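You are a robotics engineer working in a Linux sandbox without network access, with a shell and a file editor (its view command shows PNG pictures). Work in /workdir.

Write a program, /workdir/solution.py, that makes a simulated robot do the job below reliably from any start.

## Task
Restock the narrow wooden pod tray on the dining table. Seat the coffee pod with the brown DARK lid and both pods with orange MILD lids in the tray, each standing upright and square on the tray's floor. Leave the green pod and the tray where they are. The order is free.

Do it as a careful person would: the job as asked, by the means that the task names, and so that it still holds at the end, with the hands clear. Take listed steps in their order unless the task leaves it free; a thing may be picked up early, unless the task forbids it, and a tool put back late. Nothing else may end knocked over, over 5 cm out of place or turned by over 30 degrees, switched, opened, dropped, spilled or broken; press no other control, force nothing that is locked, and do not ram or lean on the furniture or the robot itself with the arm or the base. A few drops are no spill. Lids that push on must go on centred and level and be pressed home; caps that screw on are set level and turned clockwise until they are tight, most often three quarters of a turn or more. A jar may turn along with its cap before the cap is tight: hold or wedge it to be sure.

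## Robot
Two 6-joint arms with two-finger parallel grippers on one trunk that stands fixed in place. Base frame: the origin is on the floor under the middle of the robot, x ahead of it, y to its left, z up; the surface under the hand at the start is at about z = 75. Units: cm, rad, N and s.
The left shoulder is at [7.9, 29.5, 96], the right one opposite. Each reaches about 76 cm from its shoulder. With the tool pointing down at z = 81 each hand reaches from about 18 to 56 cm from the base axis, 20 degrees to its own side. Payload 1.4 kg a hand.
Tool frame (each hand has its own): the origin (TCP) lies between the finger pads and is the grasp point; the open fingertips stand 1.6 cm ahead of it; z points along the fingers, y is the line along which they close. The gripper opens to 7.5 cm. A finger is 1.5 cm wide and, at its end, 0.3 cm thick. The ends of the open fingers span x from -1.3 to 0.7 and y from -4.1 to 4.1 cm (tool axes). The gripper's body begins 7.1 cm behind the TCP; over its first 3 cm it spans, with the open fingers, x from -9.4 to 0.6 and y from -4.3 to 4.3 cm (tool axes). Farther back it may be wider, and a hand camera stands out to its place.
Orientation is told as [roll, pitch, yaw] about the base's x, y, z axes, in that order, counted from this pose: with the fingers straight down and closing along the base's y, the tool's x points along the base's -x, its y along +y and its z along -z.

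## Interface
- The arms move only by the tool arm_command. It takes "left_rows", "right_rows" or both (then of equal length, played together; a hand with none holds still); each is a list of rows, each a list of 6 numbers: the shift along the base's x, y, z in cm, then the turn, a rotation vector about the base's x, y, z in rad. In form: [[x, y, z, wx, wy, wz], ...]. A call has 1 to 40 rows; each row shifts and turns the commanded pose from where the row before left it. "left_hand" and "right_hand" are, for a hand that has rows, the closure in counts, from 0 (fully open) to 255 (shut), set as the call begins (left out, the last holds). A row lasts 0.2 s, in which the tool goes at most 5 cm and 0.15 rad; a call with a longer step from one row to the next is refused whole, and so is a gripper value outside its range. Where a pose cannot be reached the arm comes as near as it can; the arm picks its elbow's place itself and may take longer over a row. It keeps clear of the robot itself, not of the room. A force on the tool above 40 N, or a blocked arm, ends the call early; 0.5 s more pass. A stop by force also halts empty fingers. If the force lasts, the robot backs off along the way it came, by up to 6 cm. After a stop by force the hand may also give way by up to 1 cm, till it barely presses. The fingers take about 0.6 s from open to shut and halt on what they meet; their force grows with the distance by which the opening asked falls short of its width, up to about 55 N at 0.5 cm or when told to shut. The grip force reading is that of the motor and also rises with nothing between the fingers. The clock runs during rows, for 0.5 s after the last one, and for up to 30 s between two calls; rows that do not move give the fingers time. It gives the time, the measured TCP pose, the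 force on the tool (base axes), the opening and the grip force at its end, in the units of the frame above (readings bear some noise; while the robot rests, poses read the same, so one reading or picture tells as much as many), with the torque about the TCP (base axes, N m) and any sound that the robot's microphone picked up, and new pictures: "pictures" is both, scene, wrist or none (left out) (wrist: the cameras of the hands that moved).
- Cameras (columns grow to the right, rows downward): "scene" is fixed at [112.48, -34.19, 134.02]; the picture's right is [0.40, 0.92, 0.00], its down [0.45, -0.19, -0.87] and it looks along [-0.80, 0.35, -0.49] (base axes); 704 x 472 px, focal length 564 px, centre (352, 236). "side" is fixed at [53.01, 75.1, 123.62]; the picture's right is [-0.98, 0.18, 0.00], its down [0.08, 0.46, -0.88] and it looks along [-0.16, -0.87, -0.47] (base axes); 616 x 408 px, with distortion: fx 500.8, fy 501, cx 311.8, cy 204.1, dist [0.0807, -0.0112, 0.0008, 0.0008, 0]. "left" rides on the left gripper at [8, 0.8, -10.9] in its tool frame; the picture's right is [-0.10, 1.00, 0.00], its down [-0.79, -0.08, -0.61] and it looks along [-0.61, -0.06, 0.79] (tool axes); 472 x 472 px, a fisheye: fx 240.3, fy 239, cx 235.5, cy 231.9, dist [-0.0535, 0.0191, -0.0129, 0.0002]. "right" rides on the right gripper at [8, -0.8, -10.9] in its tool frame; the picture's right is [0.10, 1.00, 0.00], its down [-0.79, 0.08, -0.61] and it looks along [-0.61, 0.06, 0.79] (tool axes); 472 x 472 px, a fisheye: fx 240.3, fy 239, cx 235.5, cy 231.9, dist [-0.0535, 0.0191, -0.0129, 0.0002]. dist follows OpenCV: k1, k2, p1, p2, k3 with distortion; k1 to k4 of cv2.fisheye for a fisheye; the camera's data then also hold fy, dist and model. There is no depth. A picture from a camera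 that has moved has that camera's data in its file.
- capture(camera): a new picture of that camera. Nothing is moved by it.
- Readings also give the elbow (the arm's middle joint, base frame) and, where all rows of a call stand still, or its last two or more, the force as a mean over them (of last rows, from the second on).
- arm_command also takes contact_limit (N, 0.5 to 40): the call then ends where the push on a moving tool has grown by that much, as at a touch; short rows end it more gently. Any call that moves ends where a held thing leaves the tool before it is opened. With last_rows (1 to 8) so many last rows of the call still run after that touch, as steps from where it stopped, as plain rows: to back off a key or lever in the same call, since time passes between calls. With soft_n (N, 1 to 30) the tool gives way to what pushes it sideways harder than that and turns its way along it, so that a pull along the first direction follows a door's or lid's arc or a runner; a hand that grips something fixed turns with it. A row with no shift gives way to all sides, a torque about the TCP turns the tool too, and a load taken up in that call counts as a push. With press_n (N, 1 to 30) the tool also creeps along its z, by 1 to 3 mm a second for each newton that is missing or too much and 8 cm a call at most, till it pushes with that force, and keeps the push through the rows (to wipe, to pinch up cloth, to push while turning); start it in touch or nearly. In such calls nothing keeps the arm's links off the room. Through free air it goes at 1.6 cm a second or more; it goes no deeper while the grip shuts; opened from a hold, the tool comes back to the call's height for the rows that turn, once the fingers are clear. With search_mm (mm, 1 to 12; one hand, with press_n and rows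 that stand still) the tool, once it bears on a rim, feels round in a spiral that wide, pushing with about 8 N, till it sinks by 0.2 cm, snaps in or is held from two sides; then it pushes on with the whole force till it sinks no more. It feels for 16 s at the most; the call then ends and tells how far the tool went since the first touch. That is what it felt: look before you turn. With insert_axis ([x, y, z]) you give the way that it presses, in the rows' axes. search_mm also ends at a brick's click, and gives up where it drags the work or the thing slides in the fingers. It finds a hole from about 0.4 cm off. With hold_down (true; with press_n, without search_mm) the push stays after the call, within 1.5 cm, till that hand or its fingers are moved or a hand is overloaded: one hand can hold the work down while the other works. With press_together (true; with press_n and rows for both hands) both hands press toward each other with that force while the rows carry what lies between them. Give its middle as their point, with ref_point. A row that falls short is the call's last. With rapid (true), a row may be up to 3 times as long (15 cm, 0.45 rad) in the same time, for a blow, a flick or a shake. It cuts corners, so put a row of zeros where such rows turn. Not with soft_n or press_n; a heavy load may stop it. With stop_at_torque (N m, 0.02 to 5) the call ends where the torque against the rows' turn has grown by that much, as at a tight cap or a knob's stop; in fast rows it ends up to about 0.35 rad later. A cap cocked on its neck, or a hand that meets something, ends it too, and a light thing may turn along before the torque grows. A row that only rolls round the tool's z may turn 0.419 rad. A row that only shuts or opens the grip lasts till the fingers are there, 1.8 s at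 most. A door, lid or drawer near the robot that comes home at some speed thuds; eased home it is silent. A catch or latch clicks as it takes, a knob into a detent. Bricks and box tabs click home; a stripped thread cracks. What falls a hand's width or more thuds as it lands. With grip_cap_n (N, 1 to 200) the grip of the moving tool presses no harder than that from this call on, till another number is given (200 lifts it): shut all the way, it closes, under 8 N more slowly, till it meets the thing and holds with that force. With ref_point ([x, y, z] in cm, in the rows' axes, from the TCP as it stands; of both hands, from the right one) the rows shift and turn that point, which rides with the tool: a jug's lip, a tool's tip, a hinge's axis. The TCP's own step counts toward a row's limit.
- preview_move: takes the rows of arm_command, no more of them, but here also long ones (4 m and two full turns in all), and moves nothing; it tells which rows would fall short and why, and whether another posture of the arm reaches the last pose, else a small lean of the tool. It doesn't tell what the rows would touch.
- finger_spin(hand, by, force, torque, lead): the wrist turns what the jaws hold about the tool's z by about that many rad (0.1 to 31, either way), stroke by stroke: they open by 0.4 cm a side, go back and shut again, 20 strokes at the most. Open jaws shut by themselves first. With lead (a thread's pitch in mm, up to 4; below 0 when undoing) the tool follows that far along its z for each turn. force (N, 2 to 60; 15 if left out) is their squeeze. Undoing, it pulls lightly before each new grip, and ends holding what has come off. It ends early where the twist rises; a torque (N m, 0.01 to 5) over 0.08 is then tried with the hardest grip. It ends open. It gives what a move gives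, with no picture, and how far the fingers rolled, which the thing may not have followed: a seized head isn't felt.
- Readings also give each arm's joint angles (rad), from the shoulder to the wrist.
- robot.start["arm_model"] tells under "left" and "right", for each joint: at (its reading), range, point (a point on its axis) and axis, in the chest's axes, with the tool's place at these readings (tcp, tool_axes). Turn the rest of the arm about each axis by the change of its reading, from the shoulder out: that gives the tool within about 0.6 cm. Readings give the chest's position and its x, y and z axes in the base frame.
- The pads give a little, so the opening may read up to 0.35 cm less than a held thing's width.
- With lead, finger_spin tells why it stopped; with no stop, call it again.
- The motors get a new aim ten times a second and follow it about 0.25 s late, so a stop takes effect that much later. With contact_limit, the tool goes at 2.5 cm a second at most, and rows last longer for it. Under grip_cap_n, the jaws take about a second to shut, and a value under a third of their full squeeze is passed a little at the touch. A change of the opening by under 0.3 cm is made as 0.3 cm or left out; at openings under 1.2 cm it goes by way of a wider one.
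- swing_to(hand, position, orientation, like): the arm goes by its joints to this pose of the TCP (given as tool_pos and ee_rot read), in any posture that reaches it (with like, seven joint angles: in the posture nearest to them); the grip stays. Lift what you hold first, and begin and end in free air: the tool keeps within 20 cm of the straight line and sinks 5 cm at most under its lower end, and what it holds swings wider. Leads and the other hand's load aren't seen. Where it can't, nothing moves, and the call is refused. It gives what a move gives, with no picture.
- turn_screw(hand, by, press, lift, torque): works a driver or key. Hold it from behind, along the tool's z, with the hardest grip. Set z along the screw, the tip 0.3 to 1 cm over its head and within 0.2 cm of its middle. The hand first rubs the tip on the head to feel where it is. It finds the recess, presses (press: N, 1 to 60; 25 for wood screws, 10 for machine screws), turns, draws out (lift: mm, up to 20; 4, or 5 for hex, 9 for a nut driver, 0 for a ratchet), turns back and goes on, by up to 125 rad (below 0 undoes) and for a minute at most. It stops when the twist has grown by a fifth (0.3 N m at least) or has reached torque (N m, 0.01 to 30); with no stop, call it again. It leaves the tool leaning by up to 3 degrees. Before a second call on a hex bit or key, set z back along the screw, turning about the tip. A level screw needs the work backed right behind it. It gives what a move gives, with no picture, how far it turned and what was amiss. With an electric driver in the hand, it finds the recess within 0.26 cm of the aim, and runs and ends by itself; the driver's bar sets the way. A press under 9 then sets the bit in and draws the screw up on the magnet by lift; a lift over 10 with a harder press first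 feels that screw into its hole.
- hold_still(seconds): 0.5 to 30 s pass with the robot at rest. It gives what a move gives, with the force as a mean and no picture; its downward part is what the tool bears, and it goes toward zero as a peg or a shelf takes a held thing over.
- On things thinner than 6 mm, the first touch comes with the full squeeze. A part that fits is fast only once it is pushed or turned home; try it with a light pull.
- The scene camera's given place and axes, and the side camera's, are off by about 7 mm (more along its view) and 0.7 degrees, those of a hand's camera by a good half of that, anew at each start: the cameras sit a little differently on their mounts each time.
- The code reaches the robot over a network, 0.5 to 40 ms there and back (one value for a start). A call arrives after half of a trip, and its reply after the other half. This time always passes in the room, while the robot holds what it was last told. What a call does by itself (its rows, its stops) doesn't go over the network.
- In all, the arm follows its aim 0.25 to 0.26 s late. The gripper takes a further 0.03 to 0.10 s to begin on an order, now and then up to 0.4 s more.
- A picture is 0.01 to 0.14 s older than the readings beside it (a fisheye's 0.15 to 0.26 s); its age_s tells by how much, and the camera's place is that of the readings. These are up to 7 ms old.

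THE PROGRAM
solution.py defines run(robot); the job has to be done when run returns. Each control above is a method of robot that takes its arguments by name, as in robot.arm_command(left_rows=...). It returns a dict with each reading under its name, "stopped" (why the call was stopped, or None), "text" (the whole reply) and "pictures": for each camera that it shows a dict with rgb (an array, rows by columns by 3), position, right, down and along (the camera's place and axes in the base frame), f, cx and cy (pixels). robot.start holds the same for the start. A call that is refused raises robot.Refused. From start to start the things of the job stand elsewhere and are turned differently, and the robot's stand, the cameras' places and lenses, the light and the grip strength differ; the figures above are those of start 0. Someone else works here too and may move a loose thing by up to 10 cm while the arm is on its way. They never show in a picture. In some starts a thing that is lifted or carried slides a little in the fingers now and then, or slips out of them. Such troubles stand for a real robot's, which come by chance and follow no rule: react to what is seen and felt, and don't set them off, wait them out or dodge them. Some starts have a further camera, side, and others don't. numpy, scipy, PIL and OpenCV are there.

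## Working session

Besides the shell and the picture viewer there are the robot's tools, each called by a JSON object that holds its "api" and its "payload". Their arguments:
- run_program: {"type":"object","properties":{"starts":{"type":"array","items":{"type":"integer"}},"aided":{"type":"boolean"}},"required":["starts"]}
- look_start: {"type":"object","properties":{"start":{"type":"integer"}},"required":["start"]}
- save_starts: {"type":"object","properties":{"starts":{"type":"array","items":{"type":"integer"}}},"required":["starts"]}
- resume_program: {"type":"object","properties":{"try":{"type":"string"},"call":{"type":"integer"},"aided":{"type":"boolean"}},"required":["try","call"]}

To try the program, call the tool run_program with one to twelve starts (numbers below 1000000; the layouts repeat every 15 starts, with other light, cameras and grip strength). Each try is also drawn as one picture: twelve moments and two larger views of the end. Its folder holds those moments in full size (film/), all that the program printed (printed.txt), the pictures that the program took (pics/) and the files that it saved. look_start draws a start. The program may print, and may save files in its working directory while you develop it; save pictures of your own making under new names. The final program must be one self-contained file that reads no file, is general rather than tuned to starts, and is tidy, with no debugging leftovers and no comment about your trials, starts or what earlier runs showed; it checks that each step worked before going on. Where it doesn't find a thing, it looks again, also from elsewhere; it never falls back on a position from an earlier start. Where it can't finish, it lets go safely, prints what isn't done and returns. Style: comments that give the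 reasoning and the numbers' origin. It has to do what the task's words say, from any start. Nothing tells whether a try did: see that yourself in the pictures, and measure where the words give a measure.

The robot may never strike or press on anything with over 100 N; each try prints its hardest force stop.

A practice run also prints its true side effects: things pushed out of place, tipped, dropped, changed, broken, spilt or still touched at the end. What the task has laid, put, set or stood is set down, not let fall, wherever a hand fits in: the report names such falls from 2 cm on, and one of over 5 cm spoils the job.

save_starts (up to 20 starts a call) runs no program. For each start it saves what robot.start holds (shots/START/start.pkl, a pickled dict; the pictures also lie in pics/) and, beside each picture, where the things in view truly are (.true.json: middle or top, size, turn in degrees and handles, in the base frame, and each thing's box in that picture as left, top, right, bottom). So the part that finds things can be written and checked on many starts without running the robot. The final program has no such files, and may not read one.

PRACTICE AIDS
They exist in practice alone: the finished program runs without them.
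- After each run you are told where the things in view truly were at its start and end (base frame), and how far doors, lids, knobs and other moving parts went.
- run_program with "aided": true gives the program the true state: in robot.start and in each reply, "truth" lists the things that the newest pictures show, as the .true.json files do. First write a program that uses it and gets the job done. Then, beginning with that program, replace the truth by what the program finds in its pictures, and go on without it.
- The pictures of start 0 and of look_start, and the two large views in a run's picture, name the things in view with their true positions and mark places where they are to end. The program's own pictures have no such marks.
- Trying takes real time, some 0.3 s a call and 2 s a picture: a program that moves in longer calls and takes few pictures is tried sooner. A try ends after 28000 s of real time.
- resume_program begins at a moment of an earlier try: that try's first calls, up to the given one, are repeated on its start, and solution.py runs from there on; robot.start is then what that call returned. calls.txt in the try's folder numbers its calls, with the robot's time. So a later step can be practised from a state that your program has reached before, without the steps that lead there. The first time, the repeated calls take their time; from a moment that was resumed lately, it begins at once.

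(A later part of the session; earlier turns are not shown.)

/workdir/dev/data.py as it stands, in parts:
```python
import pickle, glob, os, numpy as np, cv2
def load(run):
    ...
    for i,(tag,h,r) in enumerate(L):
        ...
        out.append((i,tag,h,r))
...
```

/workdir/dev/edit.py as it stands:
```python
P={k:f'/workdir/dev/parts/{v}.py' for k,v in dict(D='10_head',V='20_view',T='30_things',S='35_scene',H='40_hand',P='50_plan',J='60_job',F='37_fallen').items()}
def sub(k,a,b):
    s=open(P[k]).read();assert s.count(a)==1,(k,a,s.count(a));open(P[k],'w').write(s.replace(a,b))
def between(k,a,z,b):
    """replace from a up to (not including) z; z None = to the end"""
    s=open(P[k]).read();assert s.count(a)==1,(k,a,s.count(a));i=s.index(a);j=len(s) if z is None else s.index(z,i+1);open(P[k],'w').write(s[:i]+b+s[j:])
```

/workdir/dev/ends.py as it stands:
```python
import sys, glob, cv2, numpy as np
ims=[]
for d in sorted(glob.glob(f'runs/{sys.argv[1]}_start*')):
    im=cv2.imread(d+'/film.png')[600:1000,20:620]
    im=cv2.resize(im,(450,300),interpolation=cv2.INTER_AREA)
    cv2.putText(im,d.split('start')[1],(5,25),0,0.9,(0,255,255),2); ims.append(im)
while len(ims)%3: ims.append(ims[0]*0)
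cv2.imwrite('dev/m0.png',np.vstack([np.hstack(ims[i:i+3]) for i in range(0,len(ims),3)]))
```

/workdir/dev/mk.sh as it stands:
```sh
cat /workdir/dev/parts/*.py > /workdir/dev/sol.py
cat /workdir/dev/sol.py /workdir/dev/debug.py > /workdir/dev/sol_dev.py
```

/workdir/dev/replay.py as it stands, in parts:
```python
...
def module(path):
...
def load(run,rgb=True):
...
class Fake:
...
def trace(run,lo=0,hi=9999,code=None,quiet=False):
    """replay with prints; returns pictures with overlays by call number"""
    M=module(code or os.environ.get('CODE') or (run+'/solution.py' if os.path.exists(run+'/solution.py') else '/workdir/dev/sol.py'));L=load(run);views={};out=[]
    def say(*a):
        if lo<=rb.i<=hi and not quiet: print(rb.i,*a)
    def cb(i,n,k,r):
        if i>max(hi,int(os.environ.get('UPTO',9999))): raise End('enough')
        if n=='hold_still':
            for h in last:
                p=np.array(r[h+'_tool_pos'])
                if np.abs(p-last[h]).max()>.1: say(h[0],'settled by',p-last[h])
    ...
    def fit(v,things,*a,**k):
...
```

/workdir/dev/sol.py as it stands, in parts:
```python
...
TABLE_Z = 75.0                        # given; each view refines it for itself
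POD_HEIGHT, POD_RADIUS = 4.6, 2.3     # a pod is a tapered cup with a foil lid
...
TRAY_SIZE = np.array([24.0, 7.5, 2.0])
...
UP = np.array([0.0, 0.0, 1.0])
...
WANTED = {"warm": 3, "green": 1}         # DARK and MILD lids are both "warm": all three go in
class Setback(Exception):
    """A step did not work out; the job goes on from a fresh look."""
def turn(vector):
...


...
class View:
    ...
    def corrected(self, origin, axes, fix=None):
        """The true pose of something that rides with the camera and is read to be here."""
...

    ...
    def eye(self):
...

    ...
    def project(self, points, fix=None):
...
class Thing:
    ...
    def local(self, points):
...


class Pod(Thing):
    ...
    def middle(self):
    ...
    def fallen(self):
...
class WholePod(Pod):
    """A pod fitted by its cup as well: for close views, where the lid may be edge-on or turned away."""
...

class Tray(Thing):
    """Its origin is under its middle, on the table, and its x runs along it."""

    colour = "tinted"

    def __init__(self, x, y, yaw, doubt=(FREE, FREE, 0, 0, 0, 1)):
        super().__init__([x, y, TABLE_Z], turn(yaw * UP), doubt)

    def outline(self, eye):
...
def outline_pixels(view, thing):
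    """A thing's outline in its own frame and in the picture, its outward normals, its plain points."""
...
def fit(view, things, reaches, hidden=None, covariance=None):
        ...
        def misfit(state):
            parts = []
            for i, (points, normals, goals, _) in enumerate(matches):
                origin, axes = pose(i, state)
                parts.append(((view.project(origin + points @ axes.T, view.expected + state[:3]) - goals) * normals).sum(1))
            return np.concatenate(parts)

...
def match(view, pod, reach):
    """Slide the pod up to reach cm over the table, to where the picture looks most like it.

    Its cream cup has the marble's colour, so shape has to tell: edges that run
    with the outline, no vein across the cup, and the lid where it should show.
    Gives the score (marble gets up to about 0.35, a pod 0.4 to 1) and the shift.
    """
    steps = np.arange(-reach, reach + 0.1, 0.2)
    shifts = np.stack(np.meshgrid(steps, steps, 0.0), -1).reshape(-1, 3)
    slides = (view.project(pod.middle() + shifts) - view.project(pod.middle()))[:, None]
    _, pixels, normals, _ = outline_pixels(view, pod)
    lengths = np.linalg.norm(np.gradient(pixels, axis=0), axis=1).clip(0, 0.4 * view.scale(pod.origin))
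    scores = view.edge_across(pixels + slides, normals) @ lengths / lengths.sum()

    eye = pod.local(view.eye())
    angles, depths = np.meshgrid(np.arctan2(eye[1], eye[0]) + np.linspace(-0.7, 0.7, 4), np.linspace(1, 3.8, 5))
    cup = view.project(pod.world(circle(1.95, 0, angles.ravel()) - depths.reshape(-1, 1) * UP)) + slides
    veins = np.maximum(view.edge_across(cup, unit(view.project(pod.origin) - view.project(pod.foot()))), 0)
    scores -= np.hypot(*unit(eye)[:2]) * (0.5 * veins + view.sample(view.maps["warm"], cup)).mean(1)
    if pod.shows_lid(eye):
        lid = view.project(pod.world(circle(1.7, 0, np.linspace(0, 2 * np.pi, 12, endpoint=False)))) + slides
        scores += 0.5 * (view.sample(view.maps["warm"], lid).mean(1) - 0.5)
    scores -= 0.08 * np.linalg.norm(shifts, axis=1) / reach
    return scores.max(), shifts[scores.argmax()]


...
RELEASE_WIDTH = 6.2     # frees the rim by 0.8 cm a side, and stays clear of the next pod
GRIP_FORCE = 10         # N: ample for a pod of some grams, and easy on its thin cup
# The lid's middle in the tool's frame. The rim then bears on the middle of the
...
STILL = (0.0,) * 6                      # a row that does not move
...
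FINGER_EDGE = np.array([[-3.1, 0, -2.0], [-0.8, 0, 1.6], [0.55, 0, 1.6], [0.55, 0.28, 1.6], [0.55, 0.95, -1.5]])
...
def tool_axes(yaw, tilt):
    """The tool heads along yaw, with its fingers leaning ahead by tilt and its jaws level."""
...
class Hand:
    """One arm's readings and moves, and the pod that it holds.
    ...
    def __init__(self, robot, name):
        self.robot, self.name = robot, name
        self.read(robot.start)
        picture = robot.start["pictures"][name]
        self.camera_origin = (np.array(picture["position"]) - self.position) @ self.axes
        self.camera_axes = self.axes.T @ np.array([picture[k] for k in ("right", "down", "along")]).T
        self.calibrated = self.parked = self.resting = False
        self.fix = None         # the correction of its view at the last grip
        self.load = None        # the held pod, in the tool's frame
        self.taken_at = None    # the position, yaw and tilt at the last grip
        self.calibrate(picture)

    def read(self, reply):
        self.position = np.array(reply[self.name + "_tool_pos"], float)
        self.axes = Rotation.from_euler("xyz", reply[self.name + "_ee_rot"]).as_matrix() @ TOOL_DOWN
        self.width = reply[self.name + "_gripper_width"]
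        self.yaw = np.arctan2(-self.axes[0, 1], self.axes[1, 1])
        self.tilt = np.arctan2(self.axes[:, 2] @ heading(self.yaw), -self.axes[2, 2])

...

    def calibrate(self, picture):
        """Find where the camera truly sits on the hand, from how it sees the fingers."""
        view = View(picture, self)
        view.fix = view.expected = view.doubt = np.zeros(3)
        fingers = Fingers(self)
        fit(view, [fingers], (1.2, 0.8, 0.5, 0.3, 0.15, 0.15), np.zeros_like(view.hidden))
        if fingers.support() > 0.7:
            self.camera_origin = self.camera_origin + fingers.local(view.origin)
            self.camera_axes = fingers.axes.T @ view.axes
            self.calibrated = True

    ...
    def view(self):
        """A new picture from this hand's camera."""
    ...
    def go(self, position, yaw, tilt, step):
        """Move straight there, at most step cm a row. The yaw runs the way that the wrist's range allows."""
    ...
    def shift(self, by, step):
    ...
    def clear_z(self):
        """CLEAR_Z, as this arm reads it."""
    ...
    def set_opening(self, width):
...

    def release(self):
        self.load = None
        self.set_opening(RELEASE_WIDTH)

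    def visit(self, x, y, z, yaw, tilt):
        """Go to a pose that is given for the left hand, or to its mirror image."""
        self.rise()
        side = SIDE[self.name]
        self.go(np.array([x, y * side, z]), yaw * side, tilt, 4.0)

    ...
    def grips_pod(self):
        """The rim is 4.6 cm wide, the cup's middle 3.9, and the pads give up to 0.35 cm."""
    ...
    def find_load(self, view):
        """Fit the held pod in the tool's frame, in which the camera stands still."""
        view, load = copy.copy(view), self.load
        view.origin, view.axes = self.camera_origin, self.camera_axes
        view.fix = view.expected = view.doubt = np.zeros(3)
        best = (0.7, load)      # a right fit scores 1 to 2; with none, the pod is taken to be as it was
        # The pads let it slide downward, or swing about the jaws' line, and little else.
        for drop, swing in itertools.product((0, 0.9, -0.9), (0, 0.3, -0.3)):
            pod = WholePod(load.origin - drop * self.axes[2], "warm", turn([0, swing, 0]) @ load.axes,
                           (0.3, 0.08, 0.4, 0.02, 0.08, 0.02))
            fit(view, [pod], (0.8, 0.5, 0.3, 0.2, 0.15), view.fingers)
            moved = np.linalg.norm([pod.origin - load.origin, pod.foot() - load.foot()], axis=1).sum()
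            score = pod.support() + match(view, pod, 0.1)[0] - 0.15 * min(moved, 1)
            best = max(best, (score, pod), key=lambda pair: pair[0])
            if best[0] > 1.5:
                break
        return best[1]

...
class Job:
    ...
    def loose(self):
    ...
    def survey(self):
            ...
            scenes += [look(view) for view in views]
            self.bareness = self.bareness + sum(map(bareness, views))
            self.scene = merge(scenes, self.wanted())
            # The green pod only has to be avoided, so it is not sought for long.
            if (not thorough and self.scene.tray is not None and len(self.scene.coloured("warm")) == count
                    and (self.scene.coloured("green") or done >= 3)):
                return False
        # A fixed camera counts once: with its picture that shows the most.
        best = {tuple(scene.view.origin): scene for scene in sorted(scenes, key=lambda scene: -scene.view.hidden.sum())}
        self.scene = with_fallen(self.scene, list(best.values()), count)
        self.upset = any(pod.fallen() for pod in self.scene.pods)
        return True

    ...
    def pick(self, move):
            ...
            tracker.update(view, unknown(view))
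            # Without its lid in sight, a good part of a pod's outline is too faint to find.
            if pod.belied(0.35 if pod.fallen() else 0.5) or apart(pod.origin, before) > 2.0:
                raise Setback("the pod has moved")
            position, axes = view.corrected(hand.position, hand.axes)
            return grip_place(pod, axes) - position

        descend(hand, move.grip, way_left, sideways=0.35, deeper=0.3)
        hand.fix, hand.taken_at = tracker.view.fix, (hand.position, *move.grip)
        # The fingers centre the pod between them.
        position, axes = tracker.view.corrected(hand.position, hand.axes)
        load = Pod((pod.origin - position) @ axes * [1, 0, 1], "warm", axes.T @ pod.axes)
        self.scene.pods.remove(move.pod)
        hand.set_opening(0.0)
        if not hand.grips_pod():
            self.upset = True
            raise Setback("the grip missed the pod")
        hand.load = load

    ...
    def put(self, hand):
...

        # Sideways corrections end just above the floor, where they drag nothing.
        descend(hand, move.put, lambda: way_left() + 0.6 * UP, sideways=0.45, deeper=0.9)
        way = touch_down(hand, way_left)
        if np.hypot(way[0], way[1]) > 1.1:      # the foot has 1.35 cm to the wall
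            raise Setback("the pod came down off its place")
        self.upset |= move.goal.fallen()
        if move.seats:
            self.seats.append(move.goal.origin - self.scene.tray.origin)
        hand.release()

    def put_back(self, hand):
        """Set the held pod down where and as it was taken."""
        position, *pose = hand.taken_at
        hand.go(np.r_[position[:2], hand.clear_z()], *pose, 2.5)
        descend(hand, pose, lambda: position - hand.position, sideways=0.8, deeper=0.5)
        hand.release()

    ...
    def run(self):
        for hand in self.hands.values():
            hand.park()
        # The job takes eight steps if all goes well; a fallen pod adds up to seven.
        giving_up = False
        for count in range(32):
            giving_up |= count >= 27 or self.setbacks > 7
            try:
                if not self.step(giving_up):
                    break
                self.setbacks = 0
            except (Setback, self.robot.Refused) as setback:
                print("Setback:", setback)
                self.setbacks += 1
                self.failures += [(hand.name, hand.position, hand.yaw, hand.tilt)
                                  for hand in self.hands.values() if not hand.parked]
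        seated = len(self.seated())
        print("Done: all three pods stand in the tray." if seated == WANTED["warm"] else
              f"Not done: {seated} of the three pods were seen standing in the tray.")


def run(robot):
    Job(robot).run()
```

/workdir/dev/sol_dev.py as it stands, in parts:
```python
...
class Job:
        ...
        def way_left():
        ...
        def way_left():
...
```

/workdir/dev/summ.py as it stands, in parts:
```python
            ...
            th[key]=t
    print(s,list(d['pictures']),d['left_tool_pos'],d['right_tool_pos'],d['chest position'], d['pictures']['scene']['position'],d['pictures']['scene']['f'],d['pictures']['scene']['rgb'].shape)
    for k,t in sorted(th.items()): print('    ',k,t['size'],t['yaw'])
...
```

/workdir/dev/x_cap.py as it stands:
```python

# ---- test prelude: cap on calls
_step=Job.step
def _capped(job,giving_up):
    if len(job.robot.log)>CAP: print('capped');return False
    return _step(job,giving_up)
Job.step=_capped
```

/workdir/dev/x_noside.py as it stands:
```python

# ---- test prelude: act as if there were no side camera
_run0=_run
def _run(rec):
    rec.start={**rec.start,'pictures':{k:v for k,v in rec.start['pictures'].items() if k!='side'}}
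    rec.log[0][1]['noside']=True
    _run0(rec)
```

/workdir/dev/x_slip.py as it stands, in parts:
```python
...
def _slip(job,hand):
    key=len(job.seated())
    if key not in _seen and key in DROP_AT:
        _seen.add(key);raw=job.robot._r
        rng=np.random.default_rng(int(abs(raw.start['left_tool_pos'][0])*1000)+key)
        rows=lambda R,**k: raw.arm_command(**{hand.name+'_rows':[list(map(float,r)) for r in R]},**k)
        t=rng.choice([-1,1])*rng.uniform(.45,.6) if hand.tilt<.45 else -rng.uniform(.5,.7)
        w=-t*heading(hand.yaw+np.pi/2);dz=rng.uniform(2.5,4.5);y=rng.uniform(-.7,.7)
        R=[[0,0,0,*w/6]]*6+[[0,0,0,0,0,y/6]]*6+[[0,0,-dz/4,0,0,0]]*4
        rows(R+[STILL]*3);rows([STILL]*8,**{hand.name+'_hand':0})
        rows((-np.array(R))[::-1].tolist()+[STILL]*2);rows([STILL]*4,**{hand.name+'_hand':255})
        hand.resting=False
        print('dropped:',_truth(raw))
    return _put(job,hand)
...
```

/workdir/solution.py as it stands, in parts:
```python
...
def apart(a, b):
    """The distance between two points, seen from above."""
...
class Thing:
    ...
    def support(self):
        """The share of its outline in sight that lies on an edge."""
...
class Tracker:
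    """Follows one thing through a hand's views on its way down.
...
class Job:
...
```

```bash
cd /workdir; python3 - <<'E'
s=open('dev/sol.py').read()
def var(name,thr,plain,unhide,lidterm):
    t=s.replace('''class Tray(Thing):''',f'''class HeldPod(WholePod):
    @staticmethod
    def shows_lid(eye):
        return eye[2] > {thr} * np.linalg.norm(eye)

    def outline(self, eye):
        o=super().outline(eye)
        return (*o[:3], True) if {plain} else o


class Tray(Thing):''').replace('pod = WholePod(load.origin - drop','pod = HeldPod(load.origin - drop')
    if unhide: t=t.replace("        best = (0.7, load) ","        view.hidden = view.fingers\n        best = (0.7, load) ")
    if not lidterm: t=t.replace("    if pod.shows_lid(eye):\n        lid =","    if pod.shows_lid(eye) and not isinstance(pod, HeldPod):\n        lid =")
    open(f'/tmp/{name}.py','w').write(t)
var('va',0.2,True,True,False);var('vb',0.08,True,True,False);var('vc',0.08,True,True,True);var('vd',0.08,False,False,True)
E
for v in va vb vc vd; do echo == $v; CODE=/tmp/$v.py OMP_NUM_THREADS=1 python3 dev/heldtest3.py 02 | grep -v slid; done
```

```text
== va
mode 0 n 280 hold>5: 0 >10: 0 foot>.4: 0 >.8: 0 median [0.08 0.04]
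mode 2 n 280 hold>5: 0 >10: 0 foot>.4: 0 >.8: 0 median [0.08 0.04]
== vb
mode 0 n 280 hold>5: 4 >10: 0 foot>.4: 1 >.8: 0 median [0.08 0.04]
    780/2 47 6 6 6 6 6 5 5 | 0.3 0.3 0.3 0.3 0.3 0.1 0.2
mode 2 n 280 hold>5: 0 >10: 0 foot>.4: 3 >.8: 0 median [0.09 0.04]
== vc
mode 0 n 280 hold>5: 14 >10: 0 foot>.4: 1 >.8: 0 median [0.07 0.01]
    780/1 44 2 5 7 7 5 6 6 | 0.3 0.3 0.3 0.3 0.4 0.3 0.3
    780/2 47 6 6 6 6 6 5 5 | 0.3 0.3 0.3 0.3 0.3 0.1 0.2
mode 2 n 280 hold>5: 8 >10: 0 foot>.4: 3 >.8: 0 median [0.07 0.02]
    780/2 47 6 8 8 8 7 7 7 | 0.3 0.4 0.3 0.3 0.2 0.2 0.2
== vd
mode 0 n 280 hold>5: 32 >10: 28 foot>.4: 28 >.8: 23 median [0.02 0.01]
    777/3 39 -1 -1 -1 15 16 15 15 | 0.1 0.1 0.1 1.2 1.3 1.2 1.3
    780/1 44 2 17 13 12 12 13 12 | 0.3 1.4 0.8 0.8 0.8 1.1 0.8
    780/2 47 6 6 6 6 6 5 5 | 0.3 0.3 0.3 0.3 0.3 0.1 0.2
    783/2 41 -0 -1 -0 -0 19 17 15 | 0.1 0.0 0.0 0.1 1.7 1.1 0.9
    784/3 40 0 0 0 0 15 15 15 | 0.1 0.1 0.1 0.1 1.1 1.1 1.1
mode 2 n 280 hold>5: 40 >10: 32 foot>.4: 32 >.8: 27 median [0.03 0.01]
    777/3 39 -1 -14 -14 -14 -14 -14 -14 | 0.1 1.1 1.1 1.1 1.1 1.1 1.1
    780/1 44 2 18 13 12 12 14 13 | 0.3 1.4 0.8 0.8 0.8 1.1 0.8
    780/2 47 6 8 8 8 7 7 7 | 0.3 0.4 0.3 0.3 0.2 0.2 0.2
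    783/2 41 -0 -2 -1 -1 18 14 13 | 0.1 0.1 0.0 0.0 1.7 1.2 1.0
    784/3 40 0 -13 -13 -13 2 15 15 | 0.1 1.1 1.1 1.1 0.2 1.0 1.0
```

```bash
cd /workdir; cat > dev/tpick.py <<'E'
import sys,os,glob;sys.path.insert(0,'/workdir/dev')
from replay import *
for run in sys.argv[1:]:
    M=module(os.environ.get('CODE') or run+'/solution.py');L=load(run);rb=Fake(L);S=[]
    def truth(i,p):
        T=[t for t in L[i][2].get('truth',[]) if 'coffee' in t['name']]
        return min(T,key=lambda t:M.apart(t['centre'],p)) if T else None
    up=M.Tracker.update;pk=M.Job.pick
    def update(s,v,h):
        up(s,v,h)
        if isinstance(s.thing,M.Pod): t=truth(rb.i,s.thing.origin);S.append((s.thing.support(),t and t['name'][:4],t and t['centre'][:2]))
    def pick(j,m):
        S.clear()
        try: pk(j,m);res=''
        except M.Setback as e: res=f'{e} {S[0][2] if S else ""}->{S[-1][2] if S else ""}';raise
        finally: print(run[-2:],S and S[0][1],round(np.degrees(m.grip[1])),' '.join('%.2f'%s[0] for s in S),res,end=' | ')
    M.Tracker.update=update;M.Job.pick=pick;M.print=lambda *a:None
    try: M._run(rb)
    except End as e: print('END',e)
    print(flush=True)
E
(OMP_NUM_THREADS=1 python3 dev/tpick.py runs/017_start{72,73,74,77,79,80} > /tmp/a.txt 2>&1 &  OMP_NUM_THREADS=1 python3 dev/tpick.py runs/017_start{81,82,83,84,86} > /tmp/b.txt 2>&1; wait); cat /tmp/a.txt /tmp/b.txt
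```

```text
72 mild 15 0.91 0.88 0.89 0.81 0.85  | 72 mild 25 0.76 0.76 0.74 0.73 0.81 0.81 0.80 0.82  | 72 dark 10 0.81 0.86 0.89 0.91 0.92  | 
73 mild 10 0.91 0.93 0.85 0.86 0.82  | 73 dark 10 0.85 0.86 0.92 0.91 0.92  | 73 mild 20 0.92 0.92 0.95 0.93 0.92  | 
74 mild 30 0.86 0.86 0.78 0.88 0.82  | 74 mild 35 0.91 0.12 the pod has moved [57.2, 20.1]->[62.7, 28.4] | 74 dark 15 0.89 0.95 0.89 0.91 0.96  | 74 mild 35 0.88 0.86 0.81 0.74 0.70  | 
77 mild 20 0.82 0.93 0.91 0.89  | 77 mild 40 0.88 0.01 the pod has moved [61.1, 8.1]->[59.0, 14.6] | 77 mild 30 0.89 0.88 0.80 0.81  | 77 dark 30 0.91 0.91 0.85 0.89 0.92  | 
79 dark 10 0.84 0.92 0.93 0.92 0.92  | 79 mild 10 0.80 0.89 0.91 0.93 0.93  | 79 mild 30 0.88 0.14 the pod has moved [61.6, 15.4]->[59.4, 21.1] | 79 mild 25 0.92 0.96 0.97 0.93 0.97  | 
80 mild 45 0.84 0.91 0.84 0.79 0.83  | 80 mild 45 0.78 0.76 0.86 0.90 0.92  | 80 dark 25 0.88 0.89 0.91 0.89 0.88  | 
81 mild 25 0.92 0.01 the pod has moved [36.1, 16.0]->[39.1, 11.0] | 81 mild 20 0.93 0.91 0.95 0.84 0.86  | 81 dark 30 0.78 0.80 0.91 0.88 0.92  | 81 mild 25 0.88 0.81 0.80 0.77 0.77  | 
82 mild 25 0.81 0.86 0.76 0.78  | 82 dark 35 0.81 0.81 0.85 0.85  | 82 mild 30 0.96 0.82 0.82 0.80  | 
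83 dark 35 0.89 0.91 0.89 0.88  | 83 mild 40 0.88 0.81 0.85 0.80 0.85  | 83 mild 30 0.89 0.84 0.84 0.86 0.82  | 
84 mild 40 0.77 0.77 0.72 0.80 0.79  | 84 mild 35 0.81 0.95 0.82 0.85 0.89  | 84 dark 35 0.86 0.84 0.91 0.92 0.85  | 
86 mild 25 0.78 0.81 0.88 0.78 0.84  | 86 mild 10 0.92 0.11 the pod has moved [41.7, -2.4]->[49.4, -3.3] | 86 dark 0 0.68 0.74 0.84 0.81 0.86  | 86 mild 15 0.93 0.95 0.96 0.95 0.95  | 
```

```bash
cd /workdir; python3 - <<'E'
import sys;sys.path.insert(0,'dev')
from edit import *
# --- held pod fit
sub('T','''class Tray(Thing):''','''class HeldPod(WholePod):
    """In the hand's shade a brown lid turns black. Its place is well known there, so any edge will do."""

    def outline(self, eye):
        return *super().outline(eye)[:3], True


class Tray(Thing):''')
sub('F','''    _, pixels, normals, _ = outline_pixels(view, pod)
    lengths''','''    _, pixels, normals, plain = outline_pixels(view, pod)
    lengths''')
sub('F','''    if pod.shows_lid(eye):
        lid =''','''    if not np.all(plain):
        lid =''')
sub('H','''        view.origin, view.axes = self.camera_origin, self.camera_axes
''','''        view.origin, view.axes, view.hidden = self.camera_origin, self.camera_axes, view.fingers
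''')
sub('H','''        # The pads let it slide downward, or swing about the jaws' line, and little else.
''','''        # The pads let it slide up or down, or swing about the jaws' line, and little else.
''')
sub('H','''            pod = WholePod(load.origin - drop * self.axes[2], "warm", turn([0, swing, 0]) @ load.axes,
                           (0.3, 0.08, 0.4, 0.02, 0.08, 0.02))
            fit(view, [pod], (0.8, 0.5, 0.3, 0.2, 0.15), view.fingers)
''','''            pod = HeldPod(load.origin - drop * self.axes[2], "warm", turn([0, swing, 0]) @ load.axes,
                          (0.3, 0.08, 0.4, 0.02, 0.08, 0.02))
            fit(view, [pod], (0.8, 0.5, 0.3, 0.2, 0.15))
''')
# --- release and grip
sub('H','''GRIP_FORCE = 10 ''','''NARROW_WIDTH = 5.2      # frees it by 0.3 cm a side, with fingertips that still fit into the tray
GRIP_FORCE = 10 ''')
sub('H','''        self.width = reply[self.name + "_gripper_width"]
''','''        self.width, self.squeeze = reply[self.name + "_gripper_width"], reply[self.name + "_gripper_force"]
''')
between('H','''    def release(self):''','''    def visit(self''','''    def grip(self):
        """Shut on a pod. A sound grip reads within 15 % of the force asked, or more; a weak one is made anew."""
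        self.set_opening(0.0)
        if self.grips_pod() and self.squeeze < 0.85 * GRIP_FORCE:
            self.set_opening(NARROW_WIDTH)
            self.set_opening(0.0)

    def release(self, sunk=0.0):
        """Let go. The fingertips may have to come up by sunk cm to clear the tray's walls.

        That is so if the pod has slid deeper into the hand. Opened between the
        walls, the fingers would wedge and take the tray along. So they just free
        the rim, come up, and only then open further.
        """
        self.load = None
        for _ in range(5):
            width = NARROW_WIDTH if sunk > 0 else RELEASE_WIDTH
            self.set_opening(width)
            if self.width < width - 0.12:       # free fingers come twice as near as this
                self.set_opening(max(self.width - 0.6, 2 * POD_RADIUS + 0.1))
                sunk = max(sunk, 0.8)
            if sunk <= 0:
                return
            top, sunk = self.position[2] + sunk, 0.0
            for _ in range(4):                  # friction swallows the first centimetre or two
                if self.position[2] < top:
                    self.shift((top - self.position[2] + 0.6) * UP, 0.5)
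        raise Setback(f"the {self.name} hand does not open")

''')
sub('H','''    def calibrate(self, picture):''','''    def tips_z(self, view):
        """How high the fingertips' lowest corner is, by this view's correction."""
        position, axes = view.corrected(self.position, self.axes)
        return position[2] + (FINGER_EDGE @ axes[2]).min()

    def calibrate(self, picture):''')
sub('H','''# the position, yaw and tilt at the last grip''','''# the pod's place, the yaw and the tilt at the last grip''')
sub('J','''        hand.fix, hand.taken_at = tracker.view.fix, (hand.position, *move.grip)
''','')
sub('J','''        self.scene.pods.remove(move.pod)
        hand.set_opening(0.0)
''','''        hand.fix, hand.taken_at = tracker.view.fix, (hand.position + hand.axes @ load.origin, *move.grip)
        self.scene.pods.remove(move.pod)
        hand.grip()
''')
sub('J','''            self.seats.append(move.goal.origin - self.scene.tray.origin)
        hand.release()
''','''            self.seats.append(move.goal.origin - self.scene.tray.origin)
        # The view's heights are good to about 0.2 cm.
        hand.release(TABLE_Z + TRAY_SIZE[2] + 0.2 - hand.tips_z(tracker.view) if move.seats else 0.0)
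''')
sub('J','''        position, *pose = hand.taken_at
        hand.go(np.r_[position[:2], hand.clear_z()], *pose, 2.5)
''','''        place, *pose = hand.taken_at
        position = place - tool_axes(*pose) @ hand.load.origin
        hand.go(np.r_[position[:2], hand.clear_z()], *pose, 2.5)
''')
between('J','''        seated = len(self.seated())
        print("Done''','''def run(robot):''','''        self.report()

    def report(self):
        seated = len(self.seated())
        if seated == WANTED["warm"]:
            print("Done: all three pods stand in the tray.")
            return
        print("Not done: the tray was not found." if self.scene.tray is None else
              f"Not done: {seated} of the three pods were seen standing in the tray.")
        for pod in self.loose():
            x, y, _ = pod.middle()
            print(f"A pod that is not seated {'lies' if pod.fallen() else 'stands'} at x = {x:.0f}, y = {y:.0f}.")


''')
# --- long lines
sub('T','''                parts.append(((view.project(origin + points @ axes.T, view.expected + state[:3]) - goals) * normals).sum(1))
''','''                pixels = view.project(origin + points @ axes.T, view.expected + state[:3])
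                parts.append(((pixels - goals) * normals).sum(1))
''')
sub('J','''        best = {tuple(scene.view.origin): scene for scene in sorted(scenes, key=lambda scene: -scene.view.hidden.sum())}
''','''        scenes.sort(key=lambda scene: -scene.view.hidden.sum())
        best = {tuple(scene.view.origin): scene for scene in scenes}
''')
E
sh dev/mk.sh; awk 'length>118{print FILENAME": "FNR": "length}' dev/sol.py; OMP_NUM_THREADS=1 python3 dev/heldtest3.py 012
cat > /tmp/s.py <<'E'
import sys;sys.path.insert(0,'/workdir/dev')
from replay import *
for run in sys.argv[1:]:
    M=module('/workdir/dev/sol.py');L=load(run);L[0][2]['pictures'].pop('side');rb=Fake(L);M.print=lambda *a:None
    rel=M.Hand.release;o=[]
    def release(h,sunk=0.0): o.append(round(float(sunk),2));rel(h,0)
    M.Hand.release=release
    try: M.run(rb)
    except End as e: o.append(str(e)[:22])
    print(run[-2:],o,flush=True)
E
(OMP_NUM_THREADS=1 python3 /tmp/s.py runs/017_start{72,73,74,75,77,79} > /tmp/a.txt 2>&1 &  OMP_NUM_THREADS=1 python3 /tmp/s.py runs/017_start{80,81,82,83,84,86} > /tmp/b.txt 2>&1; wait); cat /tmp/a.txt /tmp/b.txt
```

```text
mode 0 n 280 hold>5: 0 >10: 0 foot>.4: 0 >.8: 0 median [0.08 0.04]
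   slid 775/2 4 0 -0 -0 0 0 0 | z -0.7 -1.7 -1.7 -1.7 -1.7 -1.7 -1.7
   slid 783/1 3 -0 -0 -0 -0 -0 -0 | z -0.8 -1.4 -1.4 -1.4 -1.4 -1.4 -1.4
   slid 783/3 -1 1 2 1 0 0 0 | z -1.5 -1.4 -1.2 -1.2 -1.8 -1.9 -1.9
mode 1 n 280 hold>5: 0 >10: 0 foot>.4: 0 >.8: 0 median [0.08 0.04]
   slid 775/2 4 0 -0 -0 0 0 0 | z -0.7 -1.7 -1.7 -1.7 -1.7 -1.7 -1.7
   slid 783/1 3 -2 -1 -0 -0 -0 -0 | z -0.8 -1.6 -1.5 -1.5 -1.4 -1.4 -1.4
   slid 783/3 -1 -0 1 1 0 0 0 | z -1.5 -1.5 -1.3 -1.2 -1.8 -1.9 -1.9
mode 2 n 280 hold>5: 0 >10: 0 foot>.4: 0 >.8: 0 median [0.08 0.04]
   slid 775/2 4 0 -0 -0 0 0 0 | z -0.7 -1.6 -1.7 -1.7 -1.7 -1.7 -1.7
   slid 783/1 3 2 -0 -0 -0 -0 -0 | z -0.8 -1.2 -1.3 -1.4 -1.4 -1.4 -1.4
   slid 783/3 -1 -1 -0 1 0 0 0 | z -1.5 -1.7 -1.6 -1.3 -1.8 -1.9 -1.9
72 [-0.41, -0.72, -0.31]
73 [-0.62, -0.36, -0.41]
74 [-0.29, -0.07, -0.45]
75 ['diverged at 39: hold_s']
77 [-0.43, -0.5, 'diverged at 149: hold_']
79 [-0.27, -0.48, -0.14]
80 [-0.5, -0.53, -0.26]
81 [-0.11, -0.51, -0.58]
82 [-0.3, -0.4, -0.58]
83 [0.14, 'diverged at 91: hold_s']
84 [-0.58, -0.32, -0.52]
86 [-0.04, -0.69, -0.31]
```

```bash
cd /workdir; python3 - <<'E'
import pickle
keys=[pickle.load(open(f'runs/017_start{s}/log.pkl','rb'))[0][2]['left_tool_pos']+pickle.load(open(f'runs/017_start{s}/log.pkl','rb'))[0][2]['right_tool_pos'] for s in (75,83,77)]
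open('dev/x_deep.py','w').write('''
# ---- test prelude: grip too deep, as after a slide
_NAT=%r
_desc=descend;_rel=Hand.release;_mode={}
def _cfg(hand):
    if not _mode:
        s=hand.robot.start;k=s['left_tool_pos']+s['right_tool_pos']
        rng=np.random.default_rng(int(abs(k[0]*1000)+abs(k[3]*100)))
        _mode.update(nat=any(np.allclose(k,q,atol=.03) for q in _NAT),rng=rng,blind=rng.random()<.35)
        print('natural' if _mode['nat'] else 'deep, blind' if _mode['blind'] else 'deep')
    return _mode
def descend(hand,pose,way_left,sideways,deeper):
    m=_cfg(hand);d=m['rng'].uniform(.8,1.6) if deeper==.3 and not m['nat'] and way_left()[2]>-99 else 0
    return _desc(hand,pose,lambda:way_left()-d*UP,sideways,deeper)
def _release(hand,sunk=0.0):
    m=_cfg(hand);n=len(hand.robot.log);_rel(hand,0.0 if m['blind'] and not m['nat'] else sunk)
    print('rel %%.1f'%%sunk,[r[hand.name+'_gripper_width'] for c,k,r in hand.robot.log[n:] if hand.name+'_hand' in k])
Hand.release=_release
'''.replace(" and way_left()[2]>-99","")%(keys,))
E
cat dev/sol_dev.py dev/x_noside.py dev/x_deep.py dev/x_cap.py > solution.py; echo "CAP=330" >> solution.py; python3 -c "
import importlib.util as u
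s=u.spec_from_file_location('m','solution.py');m=u.module_from_spec(s);s.loader.exec_module(m);print(m._NAT)"
```

```text
[[32.59, 22.36, 98.55, 26.8, -5.18, 95.25], [30.38, 13.72, 99.09, 26.74, -46.04, 101.33], [30.86, 12.64, 100.22, 35.9, -16.06, 95.23]]
```

{"api": "run_program", "payload": {"starts": [75,83,77,91,93,95,96,97,99,100,102,104], "aided": true}}

```text
start 75: the program ran to its end; ended at 219 s after 181 calls; force stops 0; side effects: none; picture: runs/018_start75/film.png
truly, at the start (base frame, cm): dark coffee pod middle [39.2, -18.3, 77.3], turned -20.0 degrees; pod tray top [44.9, 2.5, 75.5], turned -26.0 degrees; mild coffee pod middle [41.5, 21.5, 77.3], turned -37.0 degrees; mild coffee pod middle [62.9, 27.3, 77.3], turned 20.0 degrees; pod tray middle [44.9, 2.5, 76.0], turned -26.0 degrees; decaf coffee pod middle [60.0, -11.8, 77.3], turned 90.0 degrees
truly, at the end (base frame, cm): dark coffee pod middle [38.1, 6.1, 77.8], turned 10.0 degrees; pod tray top [44.9, 2.5, 75.5], turned -26.0 degrees; mild coffee pod middle [44.9, 2.5, 77.8], turned -58.0 degrees; mild coffee pod middle [52.1, -1.3, 77.8], turned -24.0 degrees; decaf coffee pod middle [60.0, -11.8, 77.3], turned 90.0 degrees; pod tray middle [44.9, 2.5, 76.0], turned -26.0 degrees
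natural
rel -0.3 [6.2]
rel -0.3 [6.2]
rel -0.0 [6.16]
Done: all three pods stand in the tray.

start 83: the program ran to its end; ended at 198 s after 175 calls; force stops 0; side effects: none; picture: runs/018_start83/film.png
truly, at the start (base frame, cm): dark coffee pod middle [55.0, -22.4, 77.3], turned -19.0 degrees; pod tray top [52.2, -3.6, 75.5], turned 162.0 degrees; mild coffee pod middle [62.1, 21.2, 77.3], turned 53.0 degrees; mild coffee pod middle [63.5, 9.5, 77.3], turned -102.0 degrees; pod tray middle [52.2, -3.6, 76.0], turned 162.0 degrees
truly, at the end (base frame, cm): dark coffee pod middle [60.3, -5.7, 77.8], turned -4.0 degrees; pod tray top [52.2, -3.6, 75.5], turned 162.0 degrees; mild coffee pod middle [45.0, -1.6, 77.8], turned 22.0 degrees; mild coffee pod middle [52.3, -4.0, 77.8], turned -118.0 degrees; decaf coffee pod middle [63.7, -18.0, 77.3], turned 90.0 degrees
natural
rel -0.5 [6.2]
rel -0.5 [6.2]
rel -0.5 [6.2]
Done: all three pods stand in the tray.

start 77: the program ran to its end; ended at 190 s after 159 calls; force stops 0; side effects: none; picture: runs/018_start77/film.png
truly, at the start (base frame, cm): dark coffee pod middle [46.1, -19.3, 77.3], turned -151.0 degrees; pod tray top [49.7, -5.0, 75.5], turned -171.0 degrees; mild coffee pod middle [44.8, 8.6, 77.3], turned -21.0 degrees; mild coffee pod middle [61.1, 8.1, 77.3], turned -127.0 degrees; pod tray middle [49.7, -5.0, 76.0], turned -171.0 degrees; decaf coffee pod middle [60.0, -23.6, 77.3], turned 90.0 degrees
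truly, at the end (base frame, cm): dark coffee pod middle [48.3, -5.1, 77.8], turned -137.0 degrees; pod tray top [49.7, -5.0, 75.5], turned -171.0 degrees; mild coffee pod middle [41.8, -6.4, 77.8], turned -37.0 degrees; mild coffee pod middle [56.0, -4.3, 77.8], turned -142.0 degrees; decaf coffee pod middle [60.0, -23.6, 77.3], turned 90.0 degrees; pod tray middle [49.7, -5.0, 76.0], turned -171.0 degrees
natural
rel -0.3 [6.2]
rel -0.3 [6.2]
rel -0.3 [6.2]
Done: all three pods stand in the tray.

start 91: the program ran to its end; ended at 197 s after 164 calls; force stops 0; side effects: none; picture: runs/018_start91/film.png
truly, at the start (base frame, cm): dark coffee pod middle [35.0, -27.9, 77.3], turned 159.0 degrees; pod tray top [44.7, 2.8, 75.5], turned -83.0 degrees; mild coffee pod middle [35.3, 16.8, 77.3], turned 88.0 degrees; mild coffee pod middle [55.7, 13.4, 77.3], turned -61.0 degrees; decaf coffee pod middle [46.7, -18.0, 77.3], turned 90.0 degrees; pod tray middle [44.7, 2.8, 76.0], turned -83.0 degrees
truly, at the end (base frame, cm): dark coffee pod middle [45.8, -4.8, 77.8], turned -178.0 degrees; pod tray top [44.5, 2.9, 75.5], turned -83.0 degrees; mild coffee pod middle [43.7, 10.4, 77.8], turned 80.0 degrees; mild coffee pod middle [44.8, 2.7, 77.8], turned -91.0 degrees; decaf coffee pod middle [46.7, -18.0, 77.3], turned 90.0 degrees; pod tray middle [44.5, 2.9, 76.0], turned -83.0 degrees
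deep, blind
rel 0.7 [6.18]
rel 1.0 [6.22]
rel 1.1 [6.22]
Done: all three pods stand in the tray.

start 93: the program ran to its end; ended at 204 s after 165 calls; force stops 0; side effects: none; picture: runs/018_start93/film.png
truly, at the start (base frame, cm): dark coffee pod middle [32.2, -23.2, 77.3], turned -86.0 degrees; pod tray top [44.1, -2.2, 75.5], turned 157.0 degrees; mild coffee pod middle [42.3, 23.0, 77.3], turned 14.0 degrees; mild coffee pod middle [44.3, 9.7, 77.3], turned -85.0 degrees; decaf coffee pod middle [45.1, -18.0, 77.3], turned 90.0 degrees; pod tray middle [44.1, -2.2, 76.0], turned 157.0 degrees
truly, at the end (base frame, cm): dark coffee pod middle [51.4, -5.0, 77.8], turned -71.0 degrees; pod tray top [44.1, -2.2, 75.5], turned 157.0 degrees; mild coffee pod middle [36.9, 0.7, 77.8], turned -24.0 degrees; mild coffee pod middle [44.3, -2.2, 77.8], turned -92.0 degrees; decaf coffee pod middle [45.1, -18.0, 77.3], turned 90.0 degrees; pod tray middle [44.1, -2.2, 76.0], turned 157.0 degrees
deep
rel 0.9 [5.23, 6.24]
rel 0.7 [5.15, 6.16]
rel 0.2 [5.19, 6.2]
Done: all three pods stand in the tray.

start 95: the program ran to its end; ended at 220 s after 186 calls; force stops 0; side effects: none; picture: runs/018_start95/film.png
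truly, at the start (base frame, cm): dark coffee pod middle [59.7, -31.8, 77.3], turned -43.0 degrees; pod tray top [49.3, -14.5, 75.5], turned 51.0 degrees; mild coffee pod middle [65.1, 13.1, 77.3], turned -134.0 degrees; mild coffee pod middle [65.6, 4.8, 77.3], turned 131.0 degrees; pod tray middle [49.3, -14.5, 76.0], turned 51.0 degrees
truly, at the end (base frame, cm): dark coffee pod middle [49.5, -14.6, 77.8], turned -21.0 degrees; pod tray top [49.3, -14.5, 75.5], turned 51.0 degrees; mild coffee pod middle [54.7, -8.7, 77.8], turned -126.0 degrees; mild coffee pod middle [44.4, -20.6, 77.8], turned 102.0 degrees; pod tray middle [49.3, -14.5, 76.0], turned 51.0 degrees; decaf coffee pod middle [65.2, -23.0, 77.3], turned 90.0 degrees
deep
rel 1.0 [5.2, 6.19]
rel 0.4 [5.17, 6.19]
rel 1.4 [5.2, 6.19]
Done: all three pods stand in the tray.

start 96: the program ran to its end; ended at 228 s after 198 calls; force stops 0; side effects: none; picture: runs/018_start96/film.png
truly, at the start (base frame, cm): dark coffee pod middle [25.7, -14.9, 77.3], turned -43.0 degrees; pod tray top [54.4, 5.9, 75.5], turned -96.0 degrees; mild coffee pod middle [36.1, 16.0, 77.3], turned -82.0 degrees; mild coffee pod middle [49.8, 34.8, 77.3], turned -49.0 degrees; decaf coffee pod middle [50.0, -11.5, 77.3], turned 90.0 degrees; pod tray middle [54.4, 5.9, 76.0], turned -96.0 degrees
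truly, at the end (base frame, cm): dark coffee pod middle [54.1, -1.5, 77.8], turned -87.0 degrees; pod tray top [54.4, 5.9, 75.5], turned -96.0 degrees; mild coffee pod middle [54.5, 5.8, 77.8], turned -111.0 degrees; mild coffee pod middle [55.4, 13.5, 77.8], turned -71.0 degrees; decaf coffee pod middle [50.0, -11.5, 77.3], turned 90.0 degrees; pod tray middle [54.4, 5.9, 76.0], turned -96.0 degrees
deep
rel 0.9 [5.16, 6.15]
Setback: the pod has moved
rel 0.5 [5.19, 6.21]
rel 1.1 [5.22, 6.24]
Done: all three pods stand in the tray.

start 97: the program ran to its end; ended at 187 s after 167 calls; force stops 0; side effects: none; picture: runs/018_start97/film.png
truly, at the start (base frame, cm): dark coffee pod middle [42.8, -3.8, 77.3], turned -132.0 degrees; pod tray top [58.7, 15.0, 75.5], turned 94.0 degrees; mild coffee pod middle [33.4, 34.1, 77.3], turned -93.0 degrees; mild coffee pod middle [48.9, 17.9, 77.3], turned 47.0 degrees; pod tray middle [58.7, 15.0, 76.0], turned 94.0 degrees
truly, at the end (base frame, cm): dark coffee pod middle [59.6, 7.5, 77.8], turned -102.0 degrees; pod tray top [58.9, 15.1, 75.5], turned 94.0 degrees; mild coffee pod middle [58.2, 22.7, 77.8], turned -116.0 degrees; mild coffee pod middle [59.1, 15.0, 77.8], turned 10.0 degrees; pod tray middle [58.9, 15.1, 76.0], turned 94.0 degrees; decaf coffee pod middle [55.0, -7.6, 77.3], turned 90.0 degrees
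deep, blind
rel 0.7 [6.18]
rel 0.7 [6.2]
rel 0.9 [6.25]
Done: all three pods stand in the tray.

start 99: the program ran to its end; ended at 206 s after 188 calls; force stops 0; side effects: none; picture: runs/018_start99/film.png
truly, at the start (base frame, cm): dark coffee pod middle [41.2, -26.7, 77.3], turned -87.0 degrees; pod tray top [59.6, -3.5, 75.5], turned 76.0 degrees; mild coffee pod middle [35.5, -4.2, 77.3], turned -168.0 degrees; mild coffee pod middle [47.5, 14.8, 77.3], turned -179.0 degrees; decaf coffee pod middle [55.0, -29.9, 77.3], turned 90.0 degrees; pod tray middle [59.6, -3.5, 76.0], turned 76.0 degrees
truly, at the end (base frame, cm): dark coffee pod middle [58.2, -11.1, 77.8], turned -71.0 degrees; pod tray top [59.6, -3.6, 75.5], turned 77.0 degrees; mild coffee pod middle [59.7, -3.4, 77.8], turned -152.0 degrees; mild coffee pod middle [61.1, 4.2, 77.8], turned -170.0 degrees; decaf coffee pod middle [55.0, -29.9, 77.3], turned 90.0 degrees
deep, blind
Setback: the pod has moved
rel 0.4 [6.2]
rel 0.7 [6.18]
rel 0.3 [6.2]
Done: all three pods stand in the tray.

start 100: the program ran to its end; ended at 223 s after 185 calls; force stops 0; side effects: none; picture: runs/018_start100/film.png
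truly, at the start (base frame, cm): dark coffee pod middle [37.3, -17.6, 77.3], turned 21.0 degrees; pod tray top [47.7, -9.1, 75.5], turned 180.0 degrees; mild coffee pod middle [48.4, 14.1, 77.3], turned 155.0 degrees; mild coffee pod middle [66.5, -3.1, 77.3], turned 59.0 degrees; pod tray middle [47.7, -9.1, 76.0], turned 180.0 degrees; decaf coffee pod middle [60.0, -26.5, 77.3], turned 90.0 degrees
truly, at the end (base frame, cm): dark coffee pod middle [47.8, -9.9, 77.8], turned -24.0 degrees; pod tray top [47.7, -9.7, 75.5], turned 179.0 degrees; mild coffee pod middle [39.9, -9.7, 77.8], turned 124.0 degrees; mild coffee pod middle [55.7, -9.8, 77.8], turned 52.0 degrees; decaf coffee pod middle [60.0, -26.5, 77.3], turned 90.0 degrees; pod tray middle [47.7, -9.7, 76.0], turned 179.0 degrees
deep, blind
rel 1.2 [6.19]
rel 0.2 [6.21]
rel 0.9 [5.84, 5.27, 6.16]
Done: all three pods stand in the tray.

start 102: the program ran to its end; ended at 207 s after 172 calls; force stops 0; side effects: none; picture: runs/018_start102/film.png
truly, at the start (base frame, cm): dark coffee pod middle [36.4, -18.1, 77.3], turned 76.0 degrees; pod tray top [42.2, -3.7, 75.5], turned 18.0 degrees; mild coffee pod middle [42.0, 9.5, 77.3], turned -147.0 degrees; mild coffee pod middle [56.5, 20.6, 77.3], turned 135.0 degrees; pod tray middle [42.2, -3.7, 76.0], turned 18.0 degrees; decaf coffee pod middle [55.0, -19.4, 77.3], turned 90.0 degrees
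truly, at the end (base frame, cm): dark coffee pod middle [34.6, -6.1, 77.8], turned 91.0 degrees; pod tray top [42.1, -3.7, 75.5], turned 18.0 degrees; mild coffee pod middle [42.1, -3.9, 77.8], turned -162.0 degrees; mild coffee pod middle [50.1, -1.3, 77.8], turned 120.0 degrees; decaf coffee pod middle [55.0, -19.4, 77.3], turned 90.0 degrees; pod tray middle [42.1, -3.7, 76.0], turned 18.0 degrees
deep, blind
rel 1.0 [6.19]
rel 0.6 [5.98, 5.35, 6.16]
rel 1.1 [6.23]
Done: all three pods stand in the tray.

start 104: the program ran to its end; ended at 208 s after 173 calls; force stops 0; side effects: none; picture: runs/018_start104/film.png
truly, at the start (base frame, cm): dark coffee pod middle [46.5, -29.1, 77.3], turned 109.0 degrees; pod tray top [53.1, 1.0, 75.5], turned 22.0 degrees; mild coffee pod middle [40.3, 17.6, 77.3], turned -53.0 degrees; mild coffee pod middle [57.2, 20.1, 77.3], turned -22.0 degrees; pod tray middle [53.1, 1.0, 76.0], turned 22.0 degrees; decaf coffee pod middle [57.4, -18.0, 77.3], turned 90.0 degrees
truly, at the end (base frame, cm): dark coffee pod middle [45.9, -1.8, 77.8], turned 140.0 degrees; pod tray top [53.1, 0.9, 75.5], turned 22.0 degrees; mild coffee pod middle [59.1, 2.9, 77.8], turned -60.0 degrees; mild coffee pod middle [51.9, 0.2, 77.8], turned -30.0 degrees; decaf coffee pod middle [57.4, -18.0, 77.3], turned 90.0 degrees
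deep, blind
rel 0.4 [6.16]
rel 1.0 [6.16]
rel 0.9 [5.72, 5.11, 6.23]
Done: all three pods stand in the tray.
```

```bash
cd /workdir; cp dev/sol.py dev/sol_018.py; cp dev/sol_016.py solution.py; python3 dev/ends.py 018; cat > dev/x_slip3.py <<'E'

# ---- test prelude: lose one pod somewhere along its way, at carrying height
_put=Job.put;_st={}
def _slip(job,hand):
    raw=job.robot._r
    if not _st:
        rng=np.random.default_rng(int(abs(raw.start['left_tool_pos'][0])*1000)+7);_st.update(rng=rng,key=rng.integers(3),done=False)
    if not _st['done'] and len(job.seated())==_st['key']:
        _st['done']=True;rng=_st['rng'];tray=job.scene.tray
        rows=lambda R,**k: raw.arm_command(**{hand.name+'_rows':[list(map(float,r)) for r in R]},**k)
        d=(tray.origin+rng.uniform(-6,6)*tray.axes[:,0]-hand.position)*[1,1,0]*rng.uniform(.15,1.1)+1.0*UP
        n=int(np.linalg.norm(d)/2)+3;w=np.r_[rng.normal(0,.1,2),0]
        R=[[*d/n,*w/n]]*n
        rows(R+[STILL]*2);rows([STILL]*8,**{hand.name+'_hand':100 if rng.random()<0 else 70})
        rows((-np.array(R)).tolist()+[STILL]*2);rows([STILL]*4,**{hand.name+'_hand':255})
        hand.resting=False
        T={tuple(t['centre']):t['tilt'] for c in ('scene','side') for t in raw.capture(camera=c).get('truth',[]) if 'coffee' in t['name']}
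        print('dropped',_st['key'],[(tray.local(np.array(c)).round(1).tolist(),t) for c,t in T.items() if t>3 or min(apart(c,p.origin) for p in job.scene.pods)>2.5])
    return _put(job,hand)
Job.put=_slip
E
cat dev/sol_dev.py dev/x_slip3.py dev/x_cap.py > /tmp/test.py; echo "CAP=560" >> /tmp/test.py; python3 -c "import ast;ast.parse(open('/tmp/test.py').read())"
```

```text
(no output)
```

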